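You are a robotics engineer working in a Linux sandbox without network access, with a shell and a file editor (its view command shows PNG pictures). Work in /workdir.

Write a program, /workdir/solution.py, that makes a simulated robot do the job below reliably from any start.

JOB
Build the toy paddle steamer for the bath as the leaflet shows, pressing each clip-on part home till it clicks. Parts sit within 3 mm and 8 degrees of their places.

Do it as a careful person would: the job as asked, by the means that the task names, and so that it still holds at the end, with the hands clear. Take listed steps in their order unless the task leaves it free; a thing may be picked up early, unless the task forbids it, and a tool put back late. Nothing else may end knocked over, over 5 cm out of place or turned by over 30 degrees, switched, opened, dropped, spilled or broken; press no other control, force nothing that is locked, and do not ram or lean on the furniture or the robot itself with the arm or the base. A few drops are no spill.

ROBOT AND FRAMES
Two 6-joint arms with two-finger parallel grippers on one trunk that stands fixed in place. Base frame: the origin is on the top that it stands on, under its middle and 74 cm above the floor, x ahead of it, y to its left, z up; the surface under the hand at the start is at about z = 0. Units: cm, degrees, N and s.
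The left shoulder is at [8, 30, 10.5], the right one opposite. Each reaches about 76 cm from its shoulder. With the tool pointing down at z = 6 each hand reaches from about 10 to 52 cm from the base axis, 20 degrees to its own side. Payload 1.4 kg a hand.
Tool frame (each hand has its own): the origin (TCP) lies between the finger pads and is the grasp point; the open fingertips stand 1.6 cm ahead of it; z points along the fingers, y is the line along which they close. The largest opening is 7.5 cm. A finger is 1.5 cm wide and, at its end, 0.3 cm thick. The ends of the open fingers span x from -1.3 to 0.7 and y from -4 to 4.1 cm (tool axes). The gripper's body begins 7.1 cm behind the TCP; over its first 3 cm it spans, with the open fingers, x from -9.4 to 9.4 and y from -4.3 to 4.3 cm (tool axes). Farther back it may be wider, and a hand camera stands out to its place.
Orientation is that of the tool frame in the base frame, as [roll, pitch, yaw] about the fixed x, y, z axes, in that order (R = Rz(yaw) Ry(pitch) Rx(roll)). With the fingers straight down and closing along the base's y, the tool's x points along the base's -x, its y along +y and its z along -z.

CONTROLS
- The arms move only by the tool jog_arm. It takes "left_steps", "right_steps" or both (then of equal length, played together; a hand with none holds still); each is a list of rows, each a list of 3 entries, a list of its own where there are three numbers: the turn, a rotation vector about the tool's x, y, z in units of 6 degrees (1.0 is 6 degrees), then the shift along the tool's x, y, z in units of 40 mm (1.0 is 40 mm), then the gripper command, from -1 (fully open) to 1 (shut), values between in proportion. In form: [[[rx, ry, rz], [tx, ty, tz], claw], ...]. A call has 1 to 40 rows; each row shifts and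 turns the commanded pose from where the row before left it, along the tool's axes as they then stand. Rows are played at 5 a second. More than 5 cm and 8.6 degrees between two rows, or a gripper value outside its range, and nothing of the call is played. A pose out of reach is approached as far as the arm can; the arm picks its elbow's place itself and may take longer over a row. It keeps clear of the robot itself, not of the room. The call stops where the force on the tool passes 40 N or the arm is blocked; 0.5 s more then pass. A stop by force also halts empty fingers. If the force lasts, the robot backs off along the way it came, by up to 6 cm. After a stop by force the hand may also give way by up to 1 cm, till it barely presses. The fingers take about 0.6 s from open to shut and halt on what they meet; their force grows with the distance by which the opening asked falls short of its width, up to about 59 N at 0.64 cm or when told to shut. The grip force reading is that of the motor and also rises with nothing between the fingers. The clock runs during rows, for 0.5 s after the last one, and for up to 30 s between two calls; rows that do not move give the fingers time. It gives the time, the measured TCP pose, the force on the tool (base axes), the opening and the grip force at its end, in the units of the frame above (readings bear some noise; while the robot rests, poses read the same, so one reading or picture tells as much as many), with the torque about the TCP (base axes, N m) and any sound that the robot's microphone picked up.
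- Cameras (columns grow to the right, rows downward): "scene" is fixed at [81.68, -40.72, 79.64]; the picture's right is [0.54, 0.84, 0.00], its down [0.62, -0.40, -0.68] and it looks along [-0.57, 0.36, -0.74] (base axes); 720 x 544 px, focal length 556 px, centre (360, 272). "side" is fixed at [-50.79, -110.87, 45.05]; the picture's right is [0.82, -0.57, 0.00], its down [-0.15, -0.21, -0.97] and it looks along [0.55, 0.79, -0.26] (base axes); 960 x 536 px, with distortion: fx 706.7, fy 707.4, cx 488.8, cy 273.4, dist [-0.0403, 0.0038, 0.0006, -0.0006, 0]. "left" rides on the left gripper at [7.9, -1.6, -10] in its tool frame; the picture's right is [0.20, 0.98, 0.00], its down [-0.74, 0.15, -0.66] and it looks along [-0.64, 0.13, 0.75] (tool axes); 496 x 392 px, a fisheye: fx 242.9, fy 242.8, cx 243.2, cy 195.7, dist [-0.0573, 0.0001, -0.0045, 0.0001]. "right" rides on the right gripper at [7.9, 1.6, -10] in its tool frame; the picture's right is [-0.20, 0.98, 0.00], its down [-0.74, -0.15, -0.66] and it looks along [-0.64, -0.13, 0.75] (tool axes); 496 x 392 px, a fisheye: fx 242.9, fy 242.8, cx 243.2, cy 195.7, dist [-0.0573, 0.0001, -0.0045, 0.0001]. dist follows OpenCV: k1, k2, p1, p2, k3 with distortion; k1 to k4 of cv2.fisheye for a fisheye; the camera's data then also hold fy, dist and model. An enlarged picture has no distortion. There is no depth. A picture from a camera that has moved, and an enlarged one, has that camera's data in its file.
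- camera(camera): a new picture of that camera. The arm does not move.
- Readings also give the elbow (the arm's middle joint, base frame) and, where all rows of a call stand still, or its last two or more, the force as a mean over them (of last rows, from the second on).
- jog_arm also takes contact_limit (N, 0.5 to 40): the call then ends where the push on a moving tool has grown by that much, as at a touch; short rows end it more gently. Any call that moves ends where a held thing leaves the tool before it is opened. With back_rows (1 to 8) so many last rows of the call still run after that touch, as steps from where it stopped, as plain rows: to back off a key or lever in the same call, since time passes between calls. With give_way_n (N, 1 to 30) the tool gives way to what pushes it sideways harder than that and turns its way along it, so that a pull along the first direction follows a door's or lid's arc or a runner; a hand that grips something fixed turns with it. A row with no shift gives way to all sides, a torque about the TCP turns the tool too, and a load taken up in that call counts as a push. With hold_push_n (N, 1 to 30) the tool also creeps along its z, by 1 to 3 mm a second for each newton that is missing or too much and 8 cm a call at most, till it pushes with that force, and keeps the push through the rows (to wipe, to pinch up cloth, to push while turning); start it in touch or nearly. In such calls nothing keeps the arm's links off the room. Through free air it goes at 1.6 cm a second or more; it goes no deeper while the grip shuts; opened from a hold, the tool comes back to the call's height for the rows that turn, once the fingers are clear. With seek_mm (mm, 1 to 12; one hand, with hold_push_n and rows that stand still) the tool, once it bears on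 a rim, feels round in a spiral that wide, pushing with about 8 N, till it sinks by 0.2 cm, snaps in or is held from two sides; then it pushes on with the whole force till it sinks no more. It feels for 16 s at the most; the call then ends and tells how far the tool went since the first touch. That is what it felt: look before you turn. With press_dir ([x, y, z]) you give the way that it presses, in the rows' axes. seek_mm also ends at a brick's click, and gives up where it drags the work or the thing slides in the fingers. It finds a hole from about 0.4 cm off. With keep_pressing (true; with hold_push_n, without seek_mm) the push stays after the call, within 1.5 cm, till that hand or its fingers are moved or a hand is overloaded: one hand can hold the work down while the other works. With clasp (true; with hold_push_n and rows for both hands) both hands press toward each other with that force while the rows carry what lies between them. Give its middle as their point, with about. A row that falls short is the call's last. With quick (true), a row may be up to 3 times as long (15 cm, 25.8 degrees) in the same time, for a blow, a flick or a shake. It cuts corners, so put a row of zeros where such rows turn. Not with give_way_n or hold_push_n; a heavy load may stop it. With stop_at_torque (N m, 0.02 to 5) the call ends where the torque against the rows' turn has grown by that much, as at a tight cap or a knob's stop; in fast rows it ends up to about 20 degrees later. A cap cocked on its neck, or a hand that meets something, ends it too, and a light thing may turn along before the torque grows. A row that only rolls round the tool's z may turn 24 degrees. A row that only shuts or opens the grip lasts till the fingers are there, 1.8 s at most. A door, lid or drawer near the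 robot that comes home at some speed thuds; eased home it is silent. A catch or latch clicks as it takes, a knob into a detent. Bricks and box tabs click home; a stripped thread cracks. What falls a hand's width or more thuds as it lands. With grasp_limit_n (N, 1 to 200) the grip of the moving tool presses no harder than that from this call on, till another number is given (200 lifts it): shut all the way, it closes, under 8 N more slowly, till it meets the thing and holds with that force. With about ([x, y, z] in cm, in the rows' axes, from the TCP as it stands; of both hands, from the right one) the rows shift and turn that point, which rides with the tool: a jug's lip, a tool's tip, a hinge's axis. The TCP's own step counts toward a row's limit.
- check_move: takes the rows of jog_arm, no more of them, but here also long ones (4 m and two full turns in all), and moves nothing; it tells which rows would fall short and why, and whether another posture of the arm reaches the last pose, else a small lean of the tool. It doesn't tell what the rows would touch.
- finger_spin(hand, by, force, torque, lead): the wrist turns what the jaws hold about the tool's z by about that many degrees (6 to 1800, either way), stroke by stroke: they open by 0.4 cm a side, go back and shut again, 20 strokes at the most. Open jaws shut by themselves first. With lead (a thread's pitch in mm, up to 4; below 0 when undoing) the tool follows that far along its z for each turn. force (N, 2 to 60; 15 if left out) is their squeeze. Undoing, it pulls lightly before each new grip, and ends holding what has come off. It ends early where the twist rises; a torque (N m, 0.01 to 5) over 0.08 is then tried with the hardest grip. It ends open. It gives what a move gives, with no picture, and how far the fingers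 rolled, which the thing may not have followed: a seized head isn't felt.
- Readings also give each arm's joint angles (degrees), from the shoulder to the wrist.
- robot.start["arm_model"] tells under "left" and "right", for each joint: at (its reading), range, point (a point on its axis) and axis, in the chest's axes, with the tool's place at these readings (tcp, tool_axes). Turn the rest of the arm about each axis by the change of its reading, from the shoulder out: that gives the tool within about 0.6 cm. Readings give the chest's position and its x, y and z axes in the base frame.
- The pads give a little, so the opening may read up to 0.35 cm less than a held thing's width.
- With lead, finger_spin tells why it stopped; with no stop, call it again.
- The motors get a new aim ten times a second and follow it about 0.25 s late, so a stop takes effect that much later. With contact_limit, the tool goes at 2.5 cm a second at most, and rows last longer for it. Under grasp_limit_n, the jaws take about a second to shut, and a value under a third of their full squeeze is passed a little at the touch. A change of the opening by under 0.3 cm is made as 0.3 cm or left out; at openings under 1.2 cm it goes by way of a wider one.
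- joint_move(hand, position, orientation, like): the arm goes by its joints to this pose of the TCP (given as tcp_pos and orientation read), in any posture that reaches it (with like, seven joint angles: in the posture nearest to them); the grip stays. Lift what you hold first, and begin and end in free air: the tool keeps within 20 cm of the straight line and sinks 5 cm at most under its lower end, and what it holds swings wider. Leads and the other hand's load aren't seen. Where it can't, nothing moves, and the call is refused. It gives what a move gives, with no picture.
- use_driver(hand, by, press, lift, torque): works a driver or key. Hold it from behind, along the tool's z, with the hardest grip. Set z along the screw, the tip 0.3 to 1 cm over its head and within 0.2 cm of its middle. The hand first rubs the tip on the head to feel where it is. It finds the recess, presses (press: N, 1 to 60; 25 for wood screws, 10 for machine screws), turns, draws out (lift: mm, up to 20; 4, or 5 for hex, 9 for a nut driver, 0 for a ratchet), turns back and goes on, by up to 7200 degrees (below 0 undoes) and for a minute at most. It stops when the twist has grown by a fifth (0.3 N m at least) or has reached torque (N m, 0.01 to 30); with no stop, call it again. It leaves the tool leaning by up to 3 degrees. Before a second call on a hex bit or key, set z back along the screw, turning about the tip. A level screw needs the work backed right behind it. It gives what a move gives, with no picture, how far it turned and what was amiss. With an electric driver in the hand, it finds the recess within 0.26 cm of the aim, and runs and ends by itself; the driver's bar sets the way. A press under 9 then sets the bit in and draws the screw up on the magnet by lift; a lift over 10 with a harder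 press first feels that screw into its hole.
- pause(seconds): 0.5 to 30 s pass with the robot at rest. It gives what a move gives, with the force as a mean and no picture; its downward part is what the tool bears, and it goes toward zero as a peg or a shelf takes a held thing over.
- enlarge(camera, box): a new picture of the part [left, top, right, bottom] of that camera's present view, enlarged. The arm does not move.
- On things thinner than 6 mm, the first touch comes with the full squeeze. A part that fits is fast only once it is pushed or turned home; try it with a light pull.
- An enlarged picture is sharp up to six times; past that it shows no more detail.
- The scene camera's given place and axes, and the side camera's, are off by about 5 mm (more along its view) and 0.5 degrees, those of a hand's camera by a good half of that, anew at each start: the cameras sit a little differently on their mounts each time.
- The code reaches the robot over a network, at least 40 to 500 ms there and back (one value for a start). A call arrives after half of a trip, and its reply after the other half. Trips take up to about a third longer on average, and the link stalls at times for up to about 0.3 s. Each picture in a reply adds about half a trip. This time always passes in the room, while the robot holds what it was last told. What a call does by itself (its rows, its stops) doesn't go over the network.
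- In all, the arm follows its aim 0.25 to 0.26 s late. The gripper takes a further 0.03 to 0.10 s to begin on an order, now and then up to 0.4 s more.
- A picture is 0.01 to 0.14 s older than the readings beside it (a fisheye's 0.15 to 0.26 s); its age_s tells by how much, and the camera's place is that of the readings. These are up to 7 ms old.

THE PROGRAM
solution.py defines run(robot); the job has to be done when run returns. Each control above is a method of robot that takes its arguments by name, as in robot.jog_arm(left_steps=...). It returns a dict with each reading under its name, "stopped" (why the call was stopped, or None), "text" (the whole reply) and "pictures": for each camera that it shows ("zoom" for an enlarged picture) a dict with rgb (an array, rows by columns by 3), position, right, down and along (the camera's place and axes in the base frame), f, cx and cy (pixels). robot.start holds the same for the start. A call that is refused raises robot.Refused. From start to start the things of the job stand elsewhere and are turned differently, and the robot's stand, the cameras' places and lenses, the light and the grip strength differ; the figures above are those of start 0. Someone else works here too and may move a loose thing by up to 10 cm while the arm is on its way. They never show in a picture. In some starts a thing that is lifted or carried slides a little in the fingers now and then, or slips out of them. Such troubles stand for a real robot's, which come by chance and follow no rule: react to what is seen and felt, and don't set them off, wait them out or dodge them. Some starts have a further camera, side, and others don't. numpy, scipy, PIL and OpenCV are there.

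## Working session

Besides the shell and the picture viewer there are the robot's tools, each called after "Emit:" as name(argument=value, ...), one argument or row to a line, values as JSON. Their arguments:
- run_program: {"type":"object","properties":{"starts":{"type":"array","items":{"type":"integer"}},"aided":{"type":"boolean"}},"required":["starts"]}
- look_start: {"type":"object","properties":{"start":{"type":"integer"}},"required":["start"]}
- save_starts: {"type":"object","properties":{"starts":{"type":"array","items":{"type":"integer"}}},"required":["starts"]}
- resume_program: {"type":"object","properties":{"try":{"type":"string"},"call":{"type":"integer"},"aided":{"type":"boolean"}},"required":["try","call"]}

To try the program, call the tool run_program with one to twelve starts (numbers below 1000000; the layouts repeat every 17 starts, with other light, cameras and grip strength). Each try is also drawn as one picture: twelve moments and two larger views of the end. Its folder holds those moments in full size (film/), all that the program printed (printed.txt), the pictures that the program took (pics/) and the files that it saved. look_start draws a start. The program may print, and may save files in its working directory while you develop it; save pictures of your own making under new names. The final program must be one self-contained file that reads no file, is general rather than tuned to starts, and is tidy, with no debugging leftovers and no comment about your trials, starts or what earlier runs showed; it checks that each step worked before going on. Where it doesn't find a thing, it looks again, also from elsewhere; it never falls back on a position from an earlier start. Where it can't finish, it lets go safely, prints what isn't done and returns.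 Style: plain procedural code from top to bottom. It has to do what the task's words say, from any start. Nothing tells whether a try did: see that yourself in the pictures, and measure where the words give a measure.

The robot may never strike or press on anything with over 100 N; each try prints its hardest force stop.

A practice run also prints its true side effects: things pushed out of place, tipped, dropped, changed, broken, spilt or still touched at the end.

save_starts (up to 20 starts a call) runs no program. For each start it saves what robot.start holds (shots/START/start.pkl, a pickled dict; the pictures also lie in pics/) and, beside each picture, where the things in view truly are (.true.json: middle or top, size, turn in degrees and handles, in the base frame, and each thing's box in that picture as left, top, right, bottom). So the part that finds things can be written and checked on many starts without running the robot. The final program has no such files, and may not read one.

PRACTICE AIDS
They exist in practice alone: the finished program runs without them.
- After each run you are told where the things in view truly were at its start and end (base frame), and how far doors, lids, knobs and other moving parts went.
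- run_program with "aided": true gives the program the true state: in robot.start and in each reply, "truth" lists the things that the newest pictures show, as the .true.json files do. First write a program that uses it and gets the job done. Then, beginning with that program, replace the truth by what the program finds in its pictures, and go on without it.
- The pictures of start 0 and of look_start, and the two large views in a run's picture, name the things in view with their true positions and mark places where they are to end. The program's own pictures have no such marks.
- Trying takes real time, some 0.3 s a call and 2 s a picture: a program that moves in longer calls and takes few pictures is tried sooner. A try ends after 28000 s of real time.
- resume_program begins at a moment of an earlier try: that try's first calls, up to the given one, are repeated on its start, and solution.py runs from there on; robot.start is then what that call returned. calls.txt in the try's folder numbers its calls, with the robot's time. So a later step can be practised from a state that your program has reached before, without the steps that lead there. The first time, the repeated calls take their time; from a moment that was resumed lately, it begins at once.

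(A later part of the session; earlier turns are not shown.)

```bash
cd /workdir; cat p/50_look.py p/55_survey.py
```

```text
# ---------------------------------------------------------------- looking, and learning where the hands truly are

PICTURE_AGE = 0.3


def jaws(arm):
    """The shapes and poses of the two fingers, the palm and what the hand holds."""
    T = tool(arm)
    held = [(SHAPES[arm["held"]["kind"]], T @ arm["held"]["grip"])] if arm["held"] else []
    return [(finger, T @ shift(0, side * arm["gap"] / 2, 0)) for side, finger in FINGERS.items()] + [(PALM, T)] + held


def bodies(world, without=None):
    """The shapes and poses of the parts whose places are known."""
    return [(SHAPES[part["kind"]], part["T"]) for part in world["parts"] if part["T"] is not None and part is not without]


def hiding(world, arm, landmarks):
    """All that may hide the landmarks."""
    return jaws(arm) + [body for body in bodies(world) if not any(body[1] is T for _, T in landmarks)]


def camera(arm):
    return tool(arm) @ mount(arm)


def hand_view(arm, point, radius):
    """An enlarged picture of the hand's camera that shows radius cm round the point."""
    lens, X = arm["lens"], apply(inv(camera(arm)), point)
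    size, off = np.array(lens["rgb"].shape[1::-1]), np.arctan2(norm(X[:2]), X[2])
    half = np.clip(lens["f"] * np.arctan(radius / norm(X)), 41, size.min() / 2 - 10)
    middle = [lens["cx"], lens["cy"]] + lens["f"] * off * (1 + lens["dist"][0] * off ** 2) * unit(X[:2])
    middle = np.clip(middle, half + 1, size - half - 1)
    time.sleep(PICTURE_AGE * arm.pop("moved", False))
    reply = arm["robot"].enlarge(camera=arm["hand"], box=[int(v) for v in np.r_[middle - half, middle + half]])
    DEV["rgb"] = reply["pictures"]["zoom"]["rgb"]  #DEV
    return make_view(reply["pictures"]["zoom"], camera(arm))


def find_mount(arm):
    """Finds the camera's place on the hand from the outlines of the open fingers. Tells whether they showed well."""
    view, T = hand_view(arm, apply(tool(arm), [-1, 0, -1]), 8), tool(arm)
    pieces, palm = [(finger, inv(T) @ M) for finger, M in jaws(arm)[:2]], jaws(arm)[2:]
    best = max((fit([view], pieces, T @ shift(*start), spread(0.001, 0.4), reach, palm, np.zeros(3), T, rounds=4)
                for start in ((0, 0, 0), (0.25, 0, -0.3), (-0.25, 0, 0.3)) for reach in (0.4, 0.15)),
               key=lambda result: result["support"])
    note("mount", arm["hand"], best["support"], (inv(T) @ best["T"])[:3, 3])  #DEV
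    show("mount", view, [(f, best["T"] @ M) for f, M in pieces])  #DEV
    if best["support"] > 0.45:
        arm["errors"][MOUNT][3:] -= (inv(T) @ best["T"])[:3, 3]
    return best["support"] > 0.45


def camera_shift(arm, errors, reference, local):
    """How the camera that these errors give lies off a reference pose, and how that changes with each error."""
    def off(e):
        return difference(frames_of(arm, errors=e)[6] @ mount(arm, e), reference, local)

    here = off(errors)
    return here, np.array([off(errors + 1e-5 * step) - here for step in np.eye(24)]).T / 1e-5


def locate(world, arm, view, landmarks, point, start=HERE):
    """Corrects the arm's errors and the view's pose by fitting landmarks near the point. Tells whether they fitted."""
    before, local = arm["errors"], apply(inv(view["T"]), point)
    floor = np.linalg.inv(spread(0.04, 0.015))
    H = camera_shift(arm, before, view["T"], local)[1]
    expected = H @ arm["doubt"] @ H.T + floor
    prior, reach = np.linalg.inv(expected), min(2 * np.sqrt(np.trace(expected[3:, 3:])), 1.2)
    others, result = hiding(world, arm, landmarks), dict(support=-1)
    keep("locate", view, others, marks=[([k for k in SHAPES if SHAPES[k] is s][0], T) for s, T in landmarks], point=point, prior=prior, reach=reach) if DEV.get("keep_locate") else 0  #DEV
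    for wide in (reach, 0.5 * reach, 2 * reach):
        if result["support"] < 0.68:
            T = fit([view], landmarks, start, prior, wide, others, point, HERE, 400, 2 + (wide > 0.4))["T"]
            result = max(result, fit([view], landmarks, T, prior, 0.1, others, point, HERE, 700, 1),
                         key=lambda r: r["support"])
    d = difference(result["T"], HERE, point)
    note("locate", arm["hand"], "reach %.2f support %.2f n %d" % (reach, result["support"], result["points"]),  #DEV
         np.degrees(d[:3]), d[3:], "chi %.1f" % (d @ prior @ d))  #DEV
    show("locate", view, [(s, result["T"] @ T) for s, T in landmarks], others)  #DEV
    if result["support"] < 0.48 or result["points"] < 60 or d @ prior @ d > 80:
        return False
    view["T"] = inv(result["T"]) @ view["T"]
    for _ in range(3):
        off, H = camera_shift(arm, arm["errors"], view["T"], local)
        expected = H @ arm["doubt"] @ H.T + floor
        gain = arm["doubt"] @ H.T @ np.linalg.inv(expected)
        arm["errors"] = before + gain @ (H @ (arm["errors"] - before) - off)
    learnt = expected - np.linalg.inv(np.linalg.inv(expected) + result["data"])
    arm["doubt"] = arm["doubt"] - gain @ learnt @ gain.T
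    return True


def at_height(view, uv, z):
    """The points at this height that the pixels show."""
    ray = rays(view, uv) @ view["T"][:3, :3].T
    return view["T"][:3, 3] + ray * (z - view["T"][2, 3]) / np.minimum(ray[..., 2:], -1e-3)


def gaze(arm, point, distance, lean, sway=0, roll=0, aside=0):
    """The posture at which the camera looks at the point from this far, or by some degrees past the fingers."""
    outward = np.degrees(np.arctan2(*(point - arm["shoulder"][:3, 3])[1::-1]))
    R = rz(outward) @ ry(90 - lean) @ rz(sway) @ rx(roll) @ TOOL[:3, :3]
    return posture(arm, pose(R, point - R @ apply(mount(arm), rx(aside) @ [0, 0, distance])))


def all_pixels(view):
    return np.moveaxis(np.indices(view["size"][::-1])[::-1], 0, -1)


def shown(view, kind, T, others):
    """The share of a part that is in the picture and not hidden by the others."""
    X = apply(inv(view["T"]) @ T, skin(kind)[:100])
    return (in_picture(view, pixels(view, X)) & (cast(view, others, pixels(view, X))[0] > X[:, 2])).mean()


def spot_hull(arm):
    """Looks for the hull from where the hand is. Gives the view and the hull's pose in it, if it is found."""
    view = hand_view(arm, apply(camera(arm), [0, 0, 30]), 40)
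    X = at_height(view, all_pixels(view), 3)
    blue = likeness(view["image"], "blue") * (np.abs(X[..., :2] - (40, 0)) < (22, 45)).all(-1)
    point = X[np.unravel_index(cv2.GaussianBlur(blue, (0, 0), 20).argmax(), blue.shape)]
    view = hand_view(arm, point, 22)
    result = search(view, "hull", point, 9, lambda R: R[:, 2, 2] > 0.94, jaws(arm), depth=4)
    note("hull", result["score"], result["support"])  #DEV
    show("hull", view, [(SHAPES["hull"], result["T"])], jaws(arm))  #DEV
    return view, result["T"] if result["support"] > 0.62 and shown(view, "hull", result["T"], jaws(arm)) > 0.75 else None


def boat_marks(world, without=None):
    """The boat as far as it is built, but for the paddle shaft, which may have turned."""
    return [(SHAPES[part["kind"]], part["T"]) for part in world["parts"]
            if part["seated"] and part is not without and part["kind"] != "shaft"]


def landmarks_of(world):
    """The board and the boat."""
    return boat_marks(world) + [(SHAPES["board"], world["boat"])]


def calibrate(world, arm):
    """Finds the hull, and learns the arm's errors by looking at it in several postures. Tells whether that worked."""
    mounted, first = False, not world["parts"]
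    for base, pitch, roll in ((35, 65, 0), (50, 65, 0), (22, 70, 0), (35, 75, 35), (45, 55, -30), (60, 75, 0), (10, 75, 0)):
        jog(arm, [own_side(arm, [-base, -20, 5, pitch, 0, roll])], WIDEST)
        mounted = mounted or find_mount(arm)
        view, T = spot_hull(arm)
        if T is not None:
            if first:
                world["boat"] = pose(turn_between(T[:3, 2], UP) @ T[:3, :3], np.r_[T[:2, 3], BOARD_TOP])
                world["parts"] = [dict(kind="hull", T=world["boat"].copy(), seated=True)]
                world["ground"] = fixed_heights(world)
            if locate(world, arm, view, landmarks_of(world), world["boat"][:3, 3], T @ inv(world["boat"])):
                break
    else:
        return False
    middle, good = apply(world["boat"], [0, 0, 2]), 0
    for distance, lean, sway, roll in ((29, 18, 0, 0), (28, 18, 20, 60), (28, 20, -20, -60), (26, 30, 0, 0),
                                       (26, 20, -20, 25), (26, 20, 20, -25)):
        q = gaze(arm, middle, distance, lean, sway, roll)
        if leeway(q) > 0 and good < 4:
            travel(world, arm, q)
            good += locate(world, arm, hand_view(arm, middle, 18), landmarks_of(world), middle)
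            arm["located"] = good >= 2
    note("errors", np.degrees(arm["errors"][:9]), arm["errors"][9:12], np.degrees(arm["errors"][18:21]), arm["errors"][21:])  #DEV
    return arm["located"]


# ---------------------------------------------------------------- finding the loose parts

# The colour by which each part is noticed, and the least area of it in cm2; large parts come first.
MARKS = dict(deck=("tan", 40), shaft=("red", 6), cabin=("white", 12), guard=("yellow", 3), motor=("green", 3),
             funnel=("red", 2), roof=("red", 3), wheelhouse=("teal", 2.5), ring=("orange", 1.2), knob=("yellow", 1),
             flag=("purple", 0.8), barrel=("brown", 0.8), lantern=("black", 1), basket=("black", 1.5),
             mast=("white", 1.5), ballast=("steel", 2))
CHART_SCALE = 5
CHART = np.moveaxis(np.mgrid[-54:54:1 / CHART_SCALE, -41:19:1 / CHART_SCALE, 0.6:1][..., 0], 0, -1)
FAINT, GOOD, SURE = 0.33, 0.5, 0.6


def likely(kind, thorough=False):
    """A test of which turns a resting part may have."""
    def test(R):
        up = R[:, 2]
        if kind == "shaft":
            return np.abs(up[:, 1]) < 0.4
        if thorough or kind in ROUND:
            return np.ones(len(R), bool)
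        lying = dict(guard=[1], knob=[1], flag=[1], wheelhouse=[0, 1], ballast=[0]).get(kind, [])
        return (up[:, 2] > 0.85) | (np.abs(up[:, lying]) > 0.85).any(1)
    return test


@cache
def sides(kind):
    """The planes of a part's convex hull, and their distances from its middle."""
    planes = ConvexHull(SHAPES[kind]["V"]).equations
    return planes[:, :3], -planes[:, 3] - planes[:, :3] @ SHAPES[kind]["middle"]


def middle_of(kind, T):
    return apply(T, SHAPES[kind]["middle"])


def floors(world, point, reach):
    """Height maps of what a part may rest on: without the board's pegs and rails, and with them and the boat."""
    built = world["ground"].copy()
    for part in world["parts"]:
        if part["seated"] and norm((middle_of(part["kind"], part["T"]) - point)[:2]) < SHAPES[part["kind"]]["radius"] + reach:
            pile(CORNER, built, apply(part["T"], skin(part["kind"])))
    return (cv2.morphologyEx(world["ground"], cv2.MORPH_OPEN, np.ones((9, 9), np.uint8)),
            cv2.erode(built, np.ones((3, 3), np.uint8)))


def sinking(ground, points, sight):
    """How far the points have to go along the line of sight to rest on the ground."""
    depth = 0.0
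    for _ in range(4):
        moved = points + depth * sight
        gap = (moved[:, 2] - ground[cells(CORNER, CELLS, moved)]).min()
        depth += np.clip(gap / -min(sight[2], -0.3), -1.5, 1.5)
    return depth if abs(gap) < 0.1 else np.inf


def rested(world, view, kind, free, others):
    """The fit of a part that rests on what is under it, flat or leaning, if the picture allows it; else nothing."""
    middle, (normals, distances) = middle_of(kind, free["T"]), sides(kind)
    sight = unit(middle - view["T"][:3, 3])
    normals = normals @ free["T"][:3, :3].T
    flat = turn_between(normals[np.argmin(distances + 99 * (normals[:, 2] > -0.98))], -UP)
    grounds = floors(world, middle, SHAPES[kind]["radius"] + 2)
    for R, tilt in [(flat, 0.1)] * int(angle(flat) < 12) + [(np.eye(3), 3)]:
        T = nudge(free["T"], np.r_[rotvec(R), 0, 0, 0], middle)
        points = apply(T, np.vstack([SHAPES[kind]["V"], skin(kind)[:1500]]))
        depth = min((sinking(ground, points, sight) for ground in grounds), key=abs)
        if abs(depth) < 5:
            result = fit([view], [(SHAPES[kind], HERE)], shift(*depth * sight) @ T,
                         spread((tilt, tilt, 8), (0.3, 0.3, 0.004)), 0.2, others)
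            note("   rested", kind, tilt, "%.2f free %.2f" % (result["support"], free["support"]), "depth %.2f%%" % (100 * (middle_of(kind, result["T"]) - middle) @ sight / norm(middle - view["T"][:3, 3])))  #DEV
            if result["support"] > free["support"] - 0.1:
                return result
    return None


def outline(view, shape, T):
    """The convex outline of a body in the picture."""
    X = apply(inv(view["T"]) @ T, shape["V"])
    return cv2.convexHull(np.clip(pixels(view, X), -3000, 3000).astype(np.int32)) if X[:, 2].max() > 1 else None


def chart(world, arm, view):
    """The view laid flat on the table, and which of its pixels differ from the top and belong to nothing known."""
    free, places = np.ones(view["size"][::-1], np.uint8), apply(world["boat"], CHART)
    for shape, T in bodies(world) + jaws(arm):
        corners = outline(view, shape, T)
        if corners is not None:
            cv2.fillConvexPoly(free, corners, 0)
    board = edge_points(view, [(SHAPES["board"], world["boat"])], (), 3000)["uv"].astype(int)
    rim = np.zeros_like(free)
    rim[board[:, 1], board[:, 0]] = 1
    free = cv2.erode(free, np.ones((5, 5), np.uint8)) * (1 - cv2.dilate(rim, np.ones((3, 3), np.uint8)))
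    uv = project(view, places)
    inside = in_picture(view, uv) & (norm(places - view["T"][:3, 3]) < 2.3 * view["T"][2, 3])
    low = cv2.dilate(world["ground"], np.ones((7, 7), np.uint8))[cells(CORNER, CELLS, places)] < 1.9
    flat = sample(view["image"], uv)
    top = cv2.medianBlur(np.clip(flat * (0.5, 1, 1) + (0, 128, 128), 0, 255).astype(np.uint8), 61)
    top = (top.astype(np.float32) - np.float32([0, 128, 128])) * np.float32([2, 1, 1])
    apart = rise(norm(flat - top) / (top[..., 0] + 30), 0.16, 0.04)
    return flat, apart, (sample(free, uv) > 0) & inside & low


def overlap(world, kind, T):
    """The greatest share of a part at this pose that would lie within another one that is solid."""
    shares = [0]
    for part in world["parts"]:
        if part["T"] is not None and part["kind"] not in ("hull", "deck"):
            normals, distances = sides(part["kind"])
            points = apply(inv(part["T"]) @ T, skin(kind)[:200]) - SHAPES[part["kind"]]["middle"]
            shares.append((points @ normals.T < distances - 0.1).all(1).mean())
    return max(shares)


def identify(world, arm, kinds, point, reach, thorough=False):
    """Takes a closer look at a point. Gives the score, kind and pose of the part that fits best there."""
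    view = hand_view(arm, point, max(SHAPES[kind]["radius"] for kind in kinds) * 1.15 + reach + 0.5)
    others, found = jaws(arm) + bodies(world), [(0, kinds[0], None)]
    for kind in kinds:
        result = search(view, kind, point, reach + 0.35 * SHAPES[kind]["radius"], likely(kind, thorough), others, 1.5)
        if result["points"] > 50 and result["score"] > 0.3:
            resting = rested(world, view, kind, result, others)
            score = result["score"] * (resting["support"] / result["support"] if resting else 0.8)
            T = (resting or result)["T"]
            score *= min(shown(view, kind, T, others) / 0.7, 1) * (1 - min(overlap(world, kind, T), 0.5))
            found.append((score, kind, T))
    score, kind, T = max(found, key=lambda f: f[0])  #DEV
    note("identify", point, [(k, "%.2f" % s) for s, k, _ in found[1:]])  #DEV
    if score > FAINT: show("%s_%.2f" % (kind, score), view, [(SHAPES[kind], T)], others)  #DEV
    return max(found, key=lambda f: f[0])


def loose_parts(world):
    return [part for part in world["parts"] if part["T"] is not None and not part["seated"]]


def missing(world, kind=None):
    return [part for part in world["parts"]
            if part["T"] is None and "grip" not in part and kind in (None, part["kind"])]


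def blurred(image, cm):
    small = cv2.resize(image.astype(np.float32), None, fx=0.5, fy=0.5, interpolation=cv2.INTER_AREA)
    return cv2.resize(cv2.GaussianBlur(small, (0, 0), cm * CHART_SCALE / 2), image.shape[::-1])


def scan(world, arm, thorough=False):
    """Looks for the missing parts in all that the hand's camera sees from where it is. Doubtful finds become leads."""
    view, places = hand_view(arm, apply(camera(arm), [0, -4, 30]), 60), apply(world["boat"], CHART)
    locate(world, arm, view, landmarks_of(world), at_height(view, view["size"] * (0.5, 0.3), 1))
    tried = {colour: np.zeros(CHART.shape[:2], bool) for colour, _ in MARKS.values()}
    flat, apart, free = chart(world, arm, view)
    for kind, (colour, least) in MARKS.items():
        radius = SHAPES[kind]["radius"]
        for _ in range(3):
            wanted = {part["kind"] for part in missing(world) if thorough or part["kind"] != "mast"}
            if kind not in wanted:
                break
            like = likeness(flat, colour)
            share = blurred(like * (free & ~tried[colour]) * (1 if kind == "deck" else apart), 0.55 * radius)
            if colour in HUES and kind != "deck":
                share -= np.maximum(blurred(like * free, 1.5 * radius) - 0.15, 0)
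            point = places[np.unravel_index(share.argmax(), share.shape)]
            if share.max() * 2 * np.pi * (0.55 * radius) ** 2 < 0.6 * least:
                break
            kinds = sorted(k for k in wanted if MARKS[k][0] == colour and SHAPES[k]["radius"] <= radius + 0.7)
            points = [point] + [at_height(view, project(view, point), BOARD_TOP + radius)] * (kind == "mast")
            note("candidate", kind, "share %.2f" % share.max())  #DEV
            score, found, T = max((identify(world, arm, kinds, p, 0.8 + 0.15 * radius, thorough) for p in points),
                                  key=lambda f: f[0])
            if score > SURE:
                missing(world, found)[0]["T"] = T
                flat, apart, free = chart(world, arm, view)
            else:
                tried[colour] |= norm(places - point) < min(radius, 2.0)
                if score > FAINT:
                    world["leads"].append((score, found, middle_of(found, T)))


# Postures of the left arm for looking over the table; the right arm's are their mirror images.
LOOKOUTS = np.array([(-45, 8, -8, 80, 0, 0), (-5, 8, -8, 80, 0, 0), (25, -5, 5, 82, 0, 0), (-15, -25, 25, 84, 0, 0),
                     (-65, -25, 25, 84, 0, 0)])
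MORE_LOOKOUTS = np.array([(-30, 15, -10, 70, 0, 70), (0, 15, -10, 70, 0, 70), (10, 15, -10, 70, 0, -70),
                          (-25, 15, -10, 70, 0, -70), (-55, 0, 5, 75, 0, -70), (-75, -10, 15, 84, 0, 0),
                          (40, -25, 25, 84, 0, 0)])
PARK = np.array([85, -10, 5, 82, 0, 0])


def make_way(world, arm):
    """Parks the other arm."""
    for other in world["arms"].values():
        if other is not arm and np.abs(other["aim"] - own_side(other, PARK)).max() > 5:
            travel(world, other, own_side(other, PARK))


def survey(world, arm, lookouts, thorough=False):
    """Looks for the missing parts from one lookout after another."""
    for q in lookouts:
        if missing(world):
            make_way(world, arm)
            travel(world, arm, own_side(arm, q), 0)
            scan(world, arm, thorough)


def view_from_above(world, point, size, choice=0, facing=None):
    """Takes a hand to where its camera has a clear view of a thing of this size at the point. Gives that arm.

    Each higher choice is a view from another side. With facing, the camera is to lie in that direction.
    """
    field, options = room(world), []
    turns = [(lean, sway, roll) for lean in range(5, 56, 10) for sway in (-25, 0, 25) for roll in range(-100, 101, 50)]
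    for arm in world["arms"].values():
        q = np.array([gaze(arm, point, far + size, *turn, 20) for turn in turns for far in (20, 25, 30)])
        q = q[(leeway(q) > 3) & (tool(arm, q)[:, 2, 3] > 10)]
        for each in q[clearance_at(arm, field, q, 0) > 1.5] if len(q) else ():
            to_eye = (tool(arm, each) @ mount(arm))[:3, 3] - point
            line = point + np.linspace(size + 0.5, 14, 15)[:, None] * unit(to_eye)
            slant = 3 * abs(unit(to_eye)[2] - 0.8) if facing is None else 8 * norm(unit(to_eye) - facing)
            options.append([0.1 * norm(to_eye) + slant + 2 * max(1.5 - clearance(field, line, 0), 0), unit(to_eye), arm, each])
        lookout = LOOKOUTS[2 * (point[1] * SIDE[arm["hand"]] > 30)]
        options.append([20 + norm(point - arm["shoulder"][:3, 3]), UP, arm, own_side(arm, lookout)])
    for _ in range(choice):
        taken = min(options, key=lambda option: option[0])[1]
        for option in options:
            option[0] += 3 * np.exp(-(norm(option[1] - taken) / 0.5) ** 2)
    _, _, arm, q = min(options, key=lambda option: option[0])
    make_way(world, arm)
    travel(world, arm, q, 0)
    locate(world, arm, hand_view(arm, point, 40), landmarks_of(world), point)
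    return arm


def follow_leads(world):
    """Takes a close look at each doubtful find, the likeliest first."""
    leads, world["leads"], seen = sorted(world["leads"], key=lambda lead: -lead[0]), [], []
    for score, kind, point in leads:
        known = [middle_of(part["kind"], part["T"]) for part in world["parts"] if part["T"] is not None]
        near = [p for k, p in seen if k == kind]
        if missing(world, kind) and len(near) < 4 and norm(np.array(known + near) - point).min() > 1.5:
            note("lead", kind, score, point)  #DEV
            seen.append((kind, point))
            kinds = sorted({part["kind"] for part in missing(world) if MARKS[part["kind"]][0] == MARKS[kind][0]
                            and abs(SHAPES[part["kind"]]["radius"] - SHAPES[kind]["radius"]) < 1.5})
            for choice in range(2):
                arm = view_from_above(world, point, SHAPES[kind]["radius"], choice)
                score, found, T = identify(world, arm, kinds, point, 1.2, True)
                if score > GOOD + 0.05 * (choice == 0):
                    missing(world, found)[0]["T"] = T
                if not FAINT < score <= GOOD + 0.05:
                    break


def sightings(world, arm, kind, point):
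    """Places round the point, on the boat as well, that show the colour or the shape of a lost part."""
    view, colour, radius = hand_view(arm, point, 16), MARKS[kind][0], SHAPES[kind]["radius"]
    like, found = likeness(view["image"], colour), []
    for shape, T in jaws(arm) + [body for body in bodies(world) if COLOURS.index(colour) in body[0]["C"]]:
        corners = outline(view, shape, T)
        if corners is not None:
            cv2.fillConvexPoly(like, corners, 0)
    like[world["ground"][cells(CORNER, CELLS, at_height(view, all_pixels(view), 1))] > 3] = 0
    size = min(radius, 2.5) * view["f"] / norm(point - view["T"][:3, 3])
    heat = cv2.GaussianBlur(like, (0, 0), 0.45 * size) - cv2.GaussianBlur(like, (0, 0), 1.4 * size)
    if colour in ("white", "steel"):
        found = [project(view, middle_of(kind, T)) for T in guesses(view, kind, point, 11, likely(kind, True), 3)]
    while heat.max() > 0.04 and len(found) < 3 + 2 * (colour not in HUES):
        found.append(np.unravel_index(heat.argmax(), heat.shape)[::-1])
        cv2.circle(heat, [int(v) for v in found[-1]], int(1.5 * size), 0, -1)
    ground, places = floors(world, point, 20)[1], []
    for uv in found:
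        line = at_height(view, uv, np.arange(14, -0.1, -0.25)[:, None])
        over = line[:, 2] - ground[cells(CORNER, CELLS, line)]
        places += [line[np.argmax(over < height)] for height in (1.1, radius)[:1 + (kind == "mast")]]
    return places


def set_up(robot, world):
    """Learns where the hands, the boat and the parts are. Tells whether the hands and the boat are known."""
    world.update(robot=robot, parts=[], boat=None, leads=[], snap=0, pop=0)
    world["arms"] = {hand: make_arm(world, robot, hand) for hand in SIDE}
    left, right = world["arms"].values()
    jog(right, [np.array([0, 0, 5, 70, 0, 0]), own_side(right, PARK)])
    jog(left, [np.array([0, 0, 5, 70, 0, 0])])
    if not calibrate(world, left):
        return False
    world["parts"] += [dict(kind=step["kind"], T=None, seated=False, fast=False, failed=0, moves=0, searches=0, last=None)
                       for step in LEAFLET]
    survey(world, left, LOOKOUTS)
    make_way(world, right)
    if not calibrate(world, right):
        return False
    world["ground"] = fixed_heights(world)
    world["leads"].append((SURE, "mast", apply(world["boat"], MAST_PEG + SHAPES["mast"]["middle"])))
    survey(world, right, LOOKOUTS)
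    follow_leads(world)
    for arm in (right, left):
        survey(world, arm, MORE_LOOKOUTS, True)
        follow_leads(world)
    return True
```

```bash
cd /workdir; cat p/60_grasp.py p/63_close.py
```

```text
# ---------------------------------------------------------------- choosing how to take and turn a part

# Where a part may be pinched: the point, the turn about z of the closing line from y, and the width there.
BITES = dict(
    motor=[((0, 0, z), turn, width) for z in (1.6, 2.3) for turn, width in ((0, 2.8), (90, 3.2))],
    ballast=[((0, 0, 1.19), 0, 2.58)],
    shaft=[((0, 0, 0), 90, 1.7)],
    deck=[((0.4, 0, 1.0), 0, 3.93)],
    mast=[((0, 0, 4.5), 0, 1.19), ((0, 0, 7.0), 0, 0.69)],
    lantern=[((0, 0, 2.6), 0, 1.7), ((0, 0, 1.4), 0, 1.37)],
    barrel=[((0, 0, 1.29), 0, 1.7), ((0, 0, 1.75), 0, 1.7)],
    knob=[((0, 0, 2.15), 0, 0.55), ((0, 0, 2.09), 90, 2.8), ((0, 0, 0.75), 90, 1.2), ((0, 0, 0.75), 0, 1.2)],
    cabin=[((x, 0, 1.9), 0, 4.9) for x in (-1.5, 0, 1.5)],
    guard=[((0, 0, 1.1), 0, 2.3), ((0, 0, 2.6), 90, 0.88), ((0, 0, 2.6), 0, 0.88)],
    wheelhouse=[((0, 0, 1.3), 0, 3.38), ((0, 0, 1.3), 90, 2.58)],
    funnel=[((0, 0, 2.3), 0, 2.05), ((0, 0, 3.4), 0, 2.09)],
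    ring=[((0, 0, 0.39), 0, 2.59)],
    roof=[((0, 0, 0.42), 0, 3.58)],
    basket=[((0, 0, 0.9), 0, 2.28)],
    flag=[((0, 0, 1.1), turn, 1.39) for turn in (0, 30, -30, 45, -45, 60, -60)])

# Points of the finger's pad in the tool's x and z, and how far each lies from the pad's edge.
PADS = ((0, 0.65, 0.62), (0, 1.0, 0.33), (0.28, 1.0, 0.33), (-0.55, 1.0, 0.33), (0.42, 1.14, 0.19), (-0.05, 1.14, 0.19),
        (-0.62, 1.14, 0.19))
ROOM_TO_TAKE, ROOM_TO_LEAVE = 1.0, 0.6
HOVER, RUN_UP = 0.35, 1.2


@cache
def grasps(kind):
    """The tool's poses in the part's frame, the width that each holds, and a price for being less sure."""
    found = []
    for point, turn, width in BITES[kind]:
        for half in (0,) if kind in ROUND else (0, 180):
            for a in range(0, 360, 5):
                R = rz(turn + half) @ ry(a)
                found += [(pose(R, point - R @ (x, 0, z)), width, 0.22 / inset + 0.15 / width) for x, z, inset in PADS]
    return tuple(np.array(column) for column in zip(*found))


@cache
def twins(kind):
    """The moves of a part in its own frame that make no difference to it."""
    turns = SYMMETRIES[kind]
    if kind in ROUND:
        turns = [R @ rz(a) for R in turns for a in range(0, 360, 15)]
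    middle = SHAPES[kind]["middle"] * (0, 0, 1)
    return np.array([pose(R, middle - R @ middle) for R in turns])


def levelled(kind, T):
    """T, with a part that spins freely spun so that a line to close along is level."""
    if kind == "shaft":
        return T @ pose(ry(np.degrees(np.arctan2(T[2, 0], T[2, 2]))))
    if kind in ROUND:
        return T @ pose(rz(np.degrees(np.arctan2(T[2, 1], T[2, 0]))))
    return T


def crowding(world, tools):
    """How much nearer to the robot's shoulders or trunk the hand is at each pose than it safely may be."""
    shoulders = np.array([frames_of(arm)[0, :3, 3] for arm in world["arms"].values()])
    posts, palm = np.vstack([shoulders, shoulders.mean(0) - (6, 0, 0)]) - 3.5 * UP, tools[:, :3] @ (-3, 0, -8, 1)
    return np.maximum((16.5, 16.5, 13.5) - norm(palm[:, None] - posts), 0).max(1)


def hand_prices(arm, field, tools, openings, lift):
    """The price of having the hand at each pose and of lifting it from there; infinite where it can't be done."""
    q, prices = posture(arm, tools), np.full(len(tools), np.inf)
    k = np.flatnonzero(leeway(q) > 1)
    free = np.minimum(leeway(q[k]), leeway(posture(arm, shift(0, 0, lift) @ tools[k])))
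    fits = (free > 1) & (hand_clearance(field, tools[k], openings[k], HAND[:16]) > 0.04)
    k, free = k[fits], free[fits]
    gap = np.minimum(hand_clearance(field, tools[k], openings[k]), arm_clearance(field, frames_of(arm, q[k])))
    k, free, gap = k[gap > 0.04], free[gap > 0.04], gap[gap > 0.04]
    far = np.maximum(norm(tools[k, :2, 3] - arm["shoulder"][:2, 3]) - 40, 0)
    prices[k] = (0.06 / gap + 2.5 / (free + 2) + 0.004 * far ** 2 + 0.4 * (1 + tools[k, 2, 2])
                 + 0.15 * crowding(arm["world"], tools[k]) ** 2)
    return prices


def seating_prices(arm, tools, point):
    """What is added where a part is to be seated at the point: for a low view, and for a push that bends the wrist."""
    sight = unit(point - (tools @ mount(arm))[:, :3, 3])
    lever = jacobian(arm, np.tile(point, (len(tools), 1)), posture(arm, tools))[:, 2, 3:]
    return 2.5 * (1 + sight[:, 2]) ** 2 + (lever ** 2).sum(1) / 200


def grip_prices(world, field, kind, poses, step=None):
    """For poses of a part that differ only in place and heading: the price of each grasp with each hand.

    With a step, the poses are on its seat. Gives the prices and the twins that they hold for, by pose, hand and grasp.
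    """
    G, width, price = grasps(kind)
    lift, spare = (step["entry"] + HOVER + RUN_UP, ROOM_TO_LEAVE) if step else (2.0, ROOM_TO_TAKE)
    T = (poses[0] @ twins(kind))[:, None] @ G
    twin, g = np.nonzero((T[..., 2, 2] < -0.2) & (np.abs(T[..., 2, 1]) < 0.6))
    T = T[twin, g]
    floor = apply(poses[0], SHAPES[kind]["V"])[:, 2].min()
    own = hand_clearance(own_field(kind, poses[0], -99 if step or len(poses) == 1 else floor), T, width[g] + ROOM_TO_TAKE)
    twin, g, T, own = (a[own > 0.03] for a in (twin, g, T, own))
    base = price[g] * (1.5 if step else 1) + (T[:, 2, 1] / 0.45) ** 2 + 0.02 / own
    prices, best = np.full((len(poses), 2, len(G)), np.inf, np.float32), np.zeros((len(poses), 2, len(G)), np.int8)
    for s, P in enumerate(poses):
        tools = P @ inv(poses[0]) @ T
        for h, arm in enumerate(world["arms"].values()):
            total = base + hand_prices(arm, field, tools, width[g] + spare, lift)
            order = np.flatnonzero(total < np.inf)
            if step:
                total[order] += seating_prices(arm, tools[order], P[:3, 3])
            order = order[np.argsort(-total[order])]
            prices[s, h, g[order]], best[s, h, g[order]] = total[order], twin[order]
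    return prices, best


# The directions in a part's frame that point up when it lies on its side.
LYING = dict(knob=[(0, 1, -0.225)], flag=[(0.225, 1, 0), (0.225, -1, 0)], lantern=[(1, 0, 0.065)],
             wheelhouse=[(0, 1, 0), (1, 0, 0)], cabin=[(0, 1, 0), (0, -1, 0)], guard=[(0, 1, 0)], motor=[(0, 1, 0)],
             shaft=[], deck=[], ring=[])


def rests(kind):
    """The ways in which a part can stand or lie on a flat top at z = 0: upright first."""
    V, middle = SHAPES[kind]["V"], SHAPES[kind]["middle"] * (0, 0, 1)
    turns = [turn_between(unit(up), UP) for up in [UP] + LYING.get(kind, [(1, 0, 0)])]
    return [levelled(kind, pose(R, -np.r_[(R @ middle)[:2], (V @ R[2]).min()])) for R in turns]


def free_spots(world, field, kind, shunned, number=9):
    """Flat, empty places on the board or the table where a part can be set down, spread well apart and from a point."""
    ring = RINGS[min(np.searchsorted(RINGS * CELL, SHAPES[kind]["radius"] + 1.2), len(RINGS) - 1)]
    high = field["layers"][..., list(RINGS).index(ring)]
    low = cv2.erode(world["ground"], np.ones((2 * ring + 1, 2 * ring + 1), np.uint8))
    tall = cv2.distanceTransform((field["layers"][..., 0] < 1.8).astype(np.uint8), cv2.DIST_L2, 3) * CELL
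    i, j = (5 * a for a in np.nonzero(((high - low < 0.02) & (high < 1))[::5, ::5]))
    spots = np.c_[CORNER + CELL * (np.c_[i, j] + 0.5), high[i, j]]
    reach = np.array([norm(spots[:, :2] - arm["shoulder"][:2, 3]) for arm in world["arms"].values()]).min(0)
    worth = np.minimum(tall[i, j], 7) - 0.25 * np.abs(reach - 34) + 2 * spots[:, 2]
    worth[(spots[:, 0] < 12) | (spots[:, 0] > 52) | (np.abs(apply(inv(world["boat"]), spots)[:, 0]) > 37)] = -99
    worth[tall[i, j] < SHAPES[kind]["radius"] + 1] = -99
    if shunned is not None:
        worth[norm(spots - shunned) < 12] = -99
    chosen = []
    while len(chosen) < number and len(worth) and worth.max() > -50:
        chosen.append(spots[worth.argmax()])
        worth[norm(spots - chosen[-1]) < 8] = -99
    return chosen


def stopovers(world, field, part, step, aside):
    """Yields groups of poses in which a part may be let go on its way, each with the step if they are on its pin."""
    kind = part["kind"]
    full = 360 // min(len(SYMMETRIES[kind]), 2)
    if kind in ("knob", "flag") and not aside:
        yield [seat_of(world, step) @ pose(rz(a)) for a in range(15, full, 15)], step
    spots = free_spots(world, field, kind, middle_of(kind, part["T"]) if aside else None)
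    for k, rest in enumerate(rests(kind) if spots else ()):
        headings = range(0, 360, 20) if k else (0, 7) if kind in ROUND else range(0, full, 20)
        yield [pose(rz(a), spot) @ rest for spot in spots for a in headings], None


def plan_move(world, part, step, aside=False):
    """The first move of the cheapest way to get a part to its seat, with stopovers where they help; or nothing.

    With aside, the part is only to be put out of the way, ready for its step.
    """
    kind, field = part["kind"], room(world, part)
    ends, steps, start = [seat_of(world, step)], [step], levelled(kind, part["T"])
    (take,), (taken,) = grip_prices(world, field, kind, [start])
    prices, placed = grip_prices(world, room(world, part, step) if aside else field, kind, ends, step)
    take, first = take + part["failed"], prices + (np.inf if aside else 0)
    if np.isinf(take.min()):
        return None
    for poses, on_pin in stopovers(world, field, part, step, aside):
        if (take + first).min() < (5 if len(ends) == 1 else 11):
            break
        ends, steps = ends + poses, steps + [on_pin] * len(poses)
        prices, placed = (np.concatenate(both) for both in
                          zip((prices, placed), grip_prices(world, field, kind, poses, on_pin)))
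        first = np.concatenate([prices[:1], prices[1:] + np.inf])
        for _ in range(3):
            first[1:] = prices[1:] + 0.5 + (prices[1:] + first.min(0)).min((1, 2), keepdims=True)
        first[0] += np.inf if aside else 0
    total = take + first
    s, h, g = np.unravel_index(total.argmin(), total.shape)
    if np.isinf(total[s, h, g]):
        return None
    note("plan", kind, "take %.2f (best %.2f) put %.2f total %.2f (seat best %.2f)" % (take[h, g], take.min(), prices[s, h, g], total[s, h, g], prices[0].min()), "h", h, "g", g // 504, g // 7 % 72 * 5, g % 7, "end", s, len(ends), ends[s][:3, 3], ends[s][2, 2])  #DEV
    return dict(part=part, arm=list(world["arms"].values())[h], grasp=grasps(kind)[0][g], width=grasps(kind)[1][g],
                start=start @ twins(kind)[taken[h, g]], end=ends[s] @ twins(kind)[placed[s, h, g]],
                step=steps[s], last=s == 0, price=total[s, h, g], arms=list(world["arms"].values()))


def seat_of(world, step):
    """The pose in which the step's part is home."""
    return world["boat"] @ shift(*step["seat"])


def take_price(world, part, field):
    return grip_prices(world, field, part["kind"], [levelled(part["kind"], part["T"])])[0].min()
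# ---------------------------------------------------------------- seeing parts from close by

def black_end_found(view, result, prior, others):
    """A funnel's outline is nearly the same either way round: this is the fit whose colours match."""
    shape = SHAPES["funnel"]
    T = result["T"] @ pose(rx(180), 2 * shape["middle"])
    if colour_match(view, shape, T, others)[0] < colour_match(view, shape, result["T"], others)[0] + 0.1:
        return result
    note("FUNNEL FLIPPED")  #DEV
    return fit([view], [(shape, HERE)], T, prior, 0.15, others, count=500)


def refit(view, kind, T, prior, reach, others, turn=180):
    """Fits a part that is expected at T; if need be, also further afield and turned by up to turn. Gives the fit, or nothing."""
    shape, point = SHAPES[kind], middle_of(kind, T)
    start = shift(*slide(view, [(shape, T)], others, reach)) @ T
    results = [fit([view], [(shape, HERE)], S, prior, r, others, mean=T) for S, r in ((T, 0.5 * reach), (start, 0.2))]
    result = max(results, key=lambda r: r["support"])
    if result["support"] < 0.6:
        looks = (T @ twins(kind))[:, :3, :3].reshape(-1, 9)
        found = search(view, kind, point, 1 + 1.5 * reach,
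                       lambda R: (R.reshape(-1, 9) @ looks.T).max(1) > 0.99 + 2 * np.cos(np.radians(turn)), others, 0.7)
        if found["score"] > GOOD and found["support"] > result["support"] + 0.05 and alike(kind, found["T"], T, 9, turn + 1):
            result = found
    if result["points"] > 30:
        result = fit([view], [(shape, HERE)], result["T"], prior * 0.5, 0.06, others, count=500, rounds=2)
        result["T"] = nearest_twin(kind, result["T"], T)
    if kind == "funnel":
        result = black_end_found(view, result, prior, others)
    note("refit", kind, "support %.2f n %d" % (result["support"], result["points"]),  #DEV
         np.degrees(difference(result["T"], T, shape["middle"])[:3]), difference(result["T"], T, shape["middle"])[3:])  #DEV
    show("refit_" + kind, view, [(shape, result["T"])], others)  #DEV
    return result if result["support"] > 0.45 and result["points"] > 30 else None


def lose(part, T):
    """Forgets the pose of a part that isn't where it was thought to be, at T."""
    note("LOST", part["kind"])  #DEV
    part.update(T=None, seated=False, fast=False, last=middle_of(part["kind"], T), failed=0)


def look_at(world, arm, part, reach):
    """Renews the pose of a loose part from where the hand is, or forgets it. Tells whether it was seen."""
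    kind, others = part["kind"], jaws(arm) + bodies(world, part)
    view = hand_view(arm, middle_of(kind, part["T"]), SHAPES[kind]["radius"] + 2 * reach + 0.5)
    keep("at_" + kind, view, others, kind=kind, expected=part["T"], tool=tool(arm), reach=reach, boat=world["boat"])  #DEV
    free = refit(view, kind, part["T"], spread(5, (reach, reach, 0.3)), reach, others)
    if free:
        resting = rested(world, view, kind, free, others) or free
        deeper = middle_of(kind, free["T"]) - middle_of(kind, resting["T"])
        trust = 1 if resting["support"] > free["support"] + 0.02 else 0.7 * np.exp(-(norm(deeper) / 0.7) ** 4)
        part["T"] = shift(*deeper * (1 - trust)) @ resting["T"]
    elif shown(view, kind, part["T"], others) > 0.4:
        lose(part, part["T"])
    return bool(free)


def look_round(world, arm, point, without):
    """Takes the hand's bearings, and renews the poses of the loose parts next to the point that are in plain view."""
    view = hand_view(arm, point, 40)
    locate(world, arm, view, landmarks_of(world), point)
    for part in loose_parts(world):
        kind = part["kind"]
        if (part is not without and norm(apply(part["T"], skin(kind)[:200]) - point).min() < SHAPES[without["kind"]]["radius"] + 3
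                and shown(view, kind, part["T"], jaws(arm) + bodies(world, part)) > 0.75):
            look_at(world, arm, part, 0.8)


def look_in_hand(world, arm):
    """Renews the pose of the held part in the hand. Tells whether it was seen there.

    Unless the part has slid, its distance from the camera is a blend of what is seen and of how it was taken.
    """
    part, T = arm["held"], tool(arm)
    kind, axes = part["kind"], np.kron(np.eye(2), T[:3, :3])
    expected = T @ part["grip"]
    view, others = hand_view(arm, middle_of(kind, expected), SHAPES[kind]["radius"] + 1.5), jaws(arm)[:3] + bodies(world)
    keep("hand_" + kind, view, others, kind=kind, expected=expected, tool=T, gap=arm["gap"], bite=part["bite"], hand=arm["hand"])  #DEV
    prior = axes @ spread((0.2, 3, 0.2), (0.1, 0.04, 0.1)) @ axes.T
    result = arm["gap"] > 0.2 and refit(view, kind, expected, prior, 0.4, others, 35 if kind == "ballast" else 100)
    if result:
        off, sight = apply(T, part["taken"]) - middle_of(kind, result["T"]), unit(middle_of(kind, expected) - view["T"][:3, 3])
        trust = np.exp(-(norm(np.cross(off, sight)) / 0.25) ** 4 - (off @ sight / 0.5) ** 4)
        back = sight * (off @ sight) * trust * (0.65 if kind in ("ballast", "motor") else 0.4)
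        part["grip"] = inv(T) @ shift(*back) @ result["T"]
    return bool(result)


def settled(world, arm, view, part):
    """The pose that a seated part has within its play."""
    kind = part["kind"]
    prior = spread((1.5, 1.5, 0.1) if kind == "mast" else (0.3, 0.3, 1), (0.07, 0.07, 0.03))
    result = fit([view], [(SHAPES[kind], HERE)], part["T"], prior, 0.15, jaws(arm) + bodies(world, part), np.zeros(3),
                 count=600, rounds=2)
    note("   settled", kind, "%.2f n %d" % (result["support"], result["points"]), np.degrees(difference(result["T"], part["T"], np.zeros(3))[:3]), difference(result["T"], part["T"], np.zeros(3))[3:])  #DEV
    return result["T"] if result["support"] > 0.45 else part["T"]


def look_at_boat(world, arm, base, point, radius, loaded=False):
    """Gives the move by which a seated part, the base, is seen off its nominal pose.

    The hand takes its bearings from the picture, unless it is loaded and bends; then the bend is part of the move.
    """
    view, move = hand_view(arm, point, radius), HERE
    marks = landmarks_of(world) if radius > 12 else boat_marks(world)
    if loaded or not locate(world, arm, view, marks, point):
        for reach in (0.5, 0.1):
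            result = fit([view], marks, move, spread(1, 0.4), reach, hiding(world, arm, marks), point, HERE, 600, 2)
            move = result["T"] if result["support"] > 0.3 else move
        note("   boat support %.2f" % result["support"], np.degrees(difference(move, HERE, point)[:3]), difference(move, HERE, point)[3:])  #DEV
        show("loaded", view, [(s, move @ T) for s, T in marks], hiding(world, arm, marks))  #DEV
        view["T"] = inv(move) @ view["T"]
    return move @ settled(world, arm, view, base) @ inv(base["T"])


def right_side_up(world, part):
    """The ballast is nearly a cube: a look square onto its upper face tells which way its short side lies."""
    shape, top = SHAPES["ballast"], part["T"][:3, np.abs(part["T"][2, :3]).argmax()]
    arm = view_from_above(world, middle_of("ballast", part["T"]), 2, facing=top * np.sign(top[2]))
    if look_at(world, arm, part, 0.8):
        view, others = hand_view(arm, middle_of("ballast", part["T"]), 3), jaws(arm) + bodies(world, part)
        turned = [part["T"] @ pose(R, shape["middle"] - R @ shape["middle"]) for R in (rx(0), rx(90), ry(90))]
        results = [fit([view], [(shape, HERE)], T, spread((0.7, 0.7, 5), 0.5), 0.3, others, count=500, rounds=4) for T in turned]
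        note("   ballast sides", [(round(float(r["support"]), 2), round(float(r["T"][2, 2]), 2)) for r in results], unit(view["T"][:3, 3] - part["T"][:3, 3]))  #DEV
        part["T"] = turned[np.argmax([result["support"] for result in results])]
        look_at(world, arm, part, 0.3)
```

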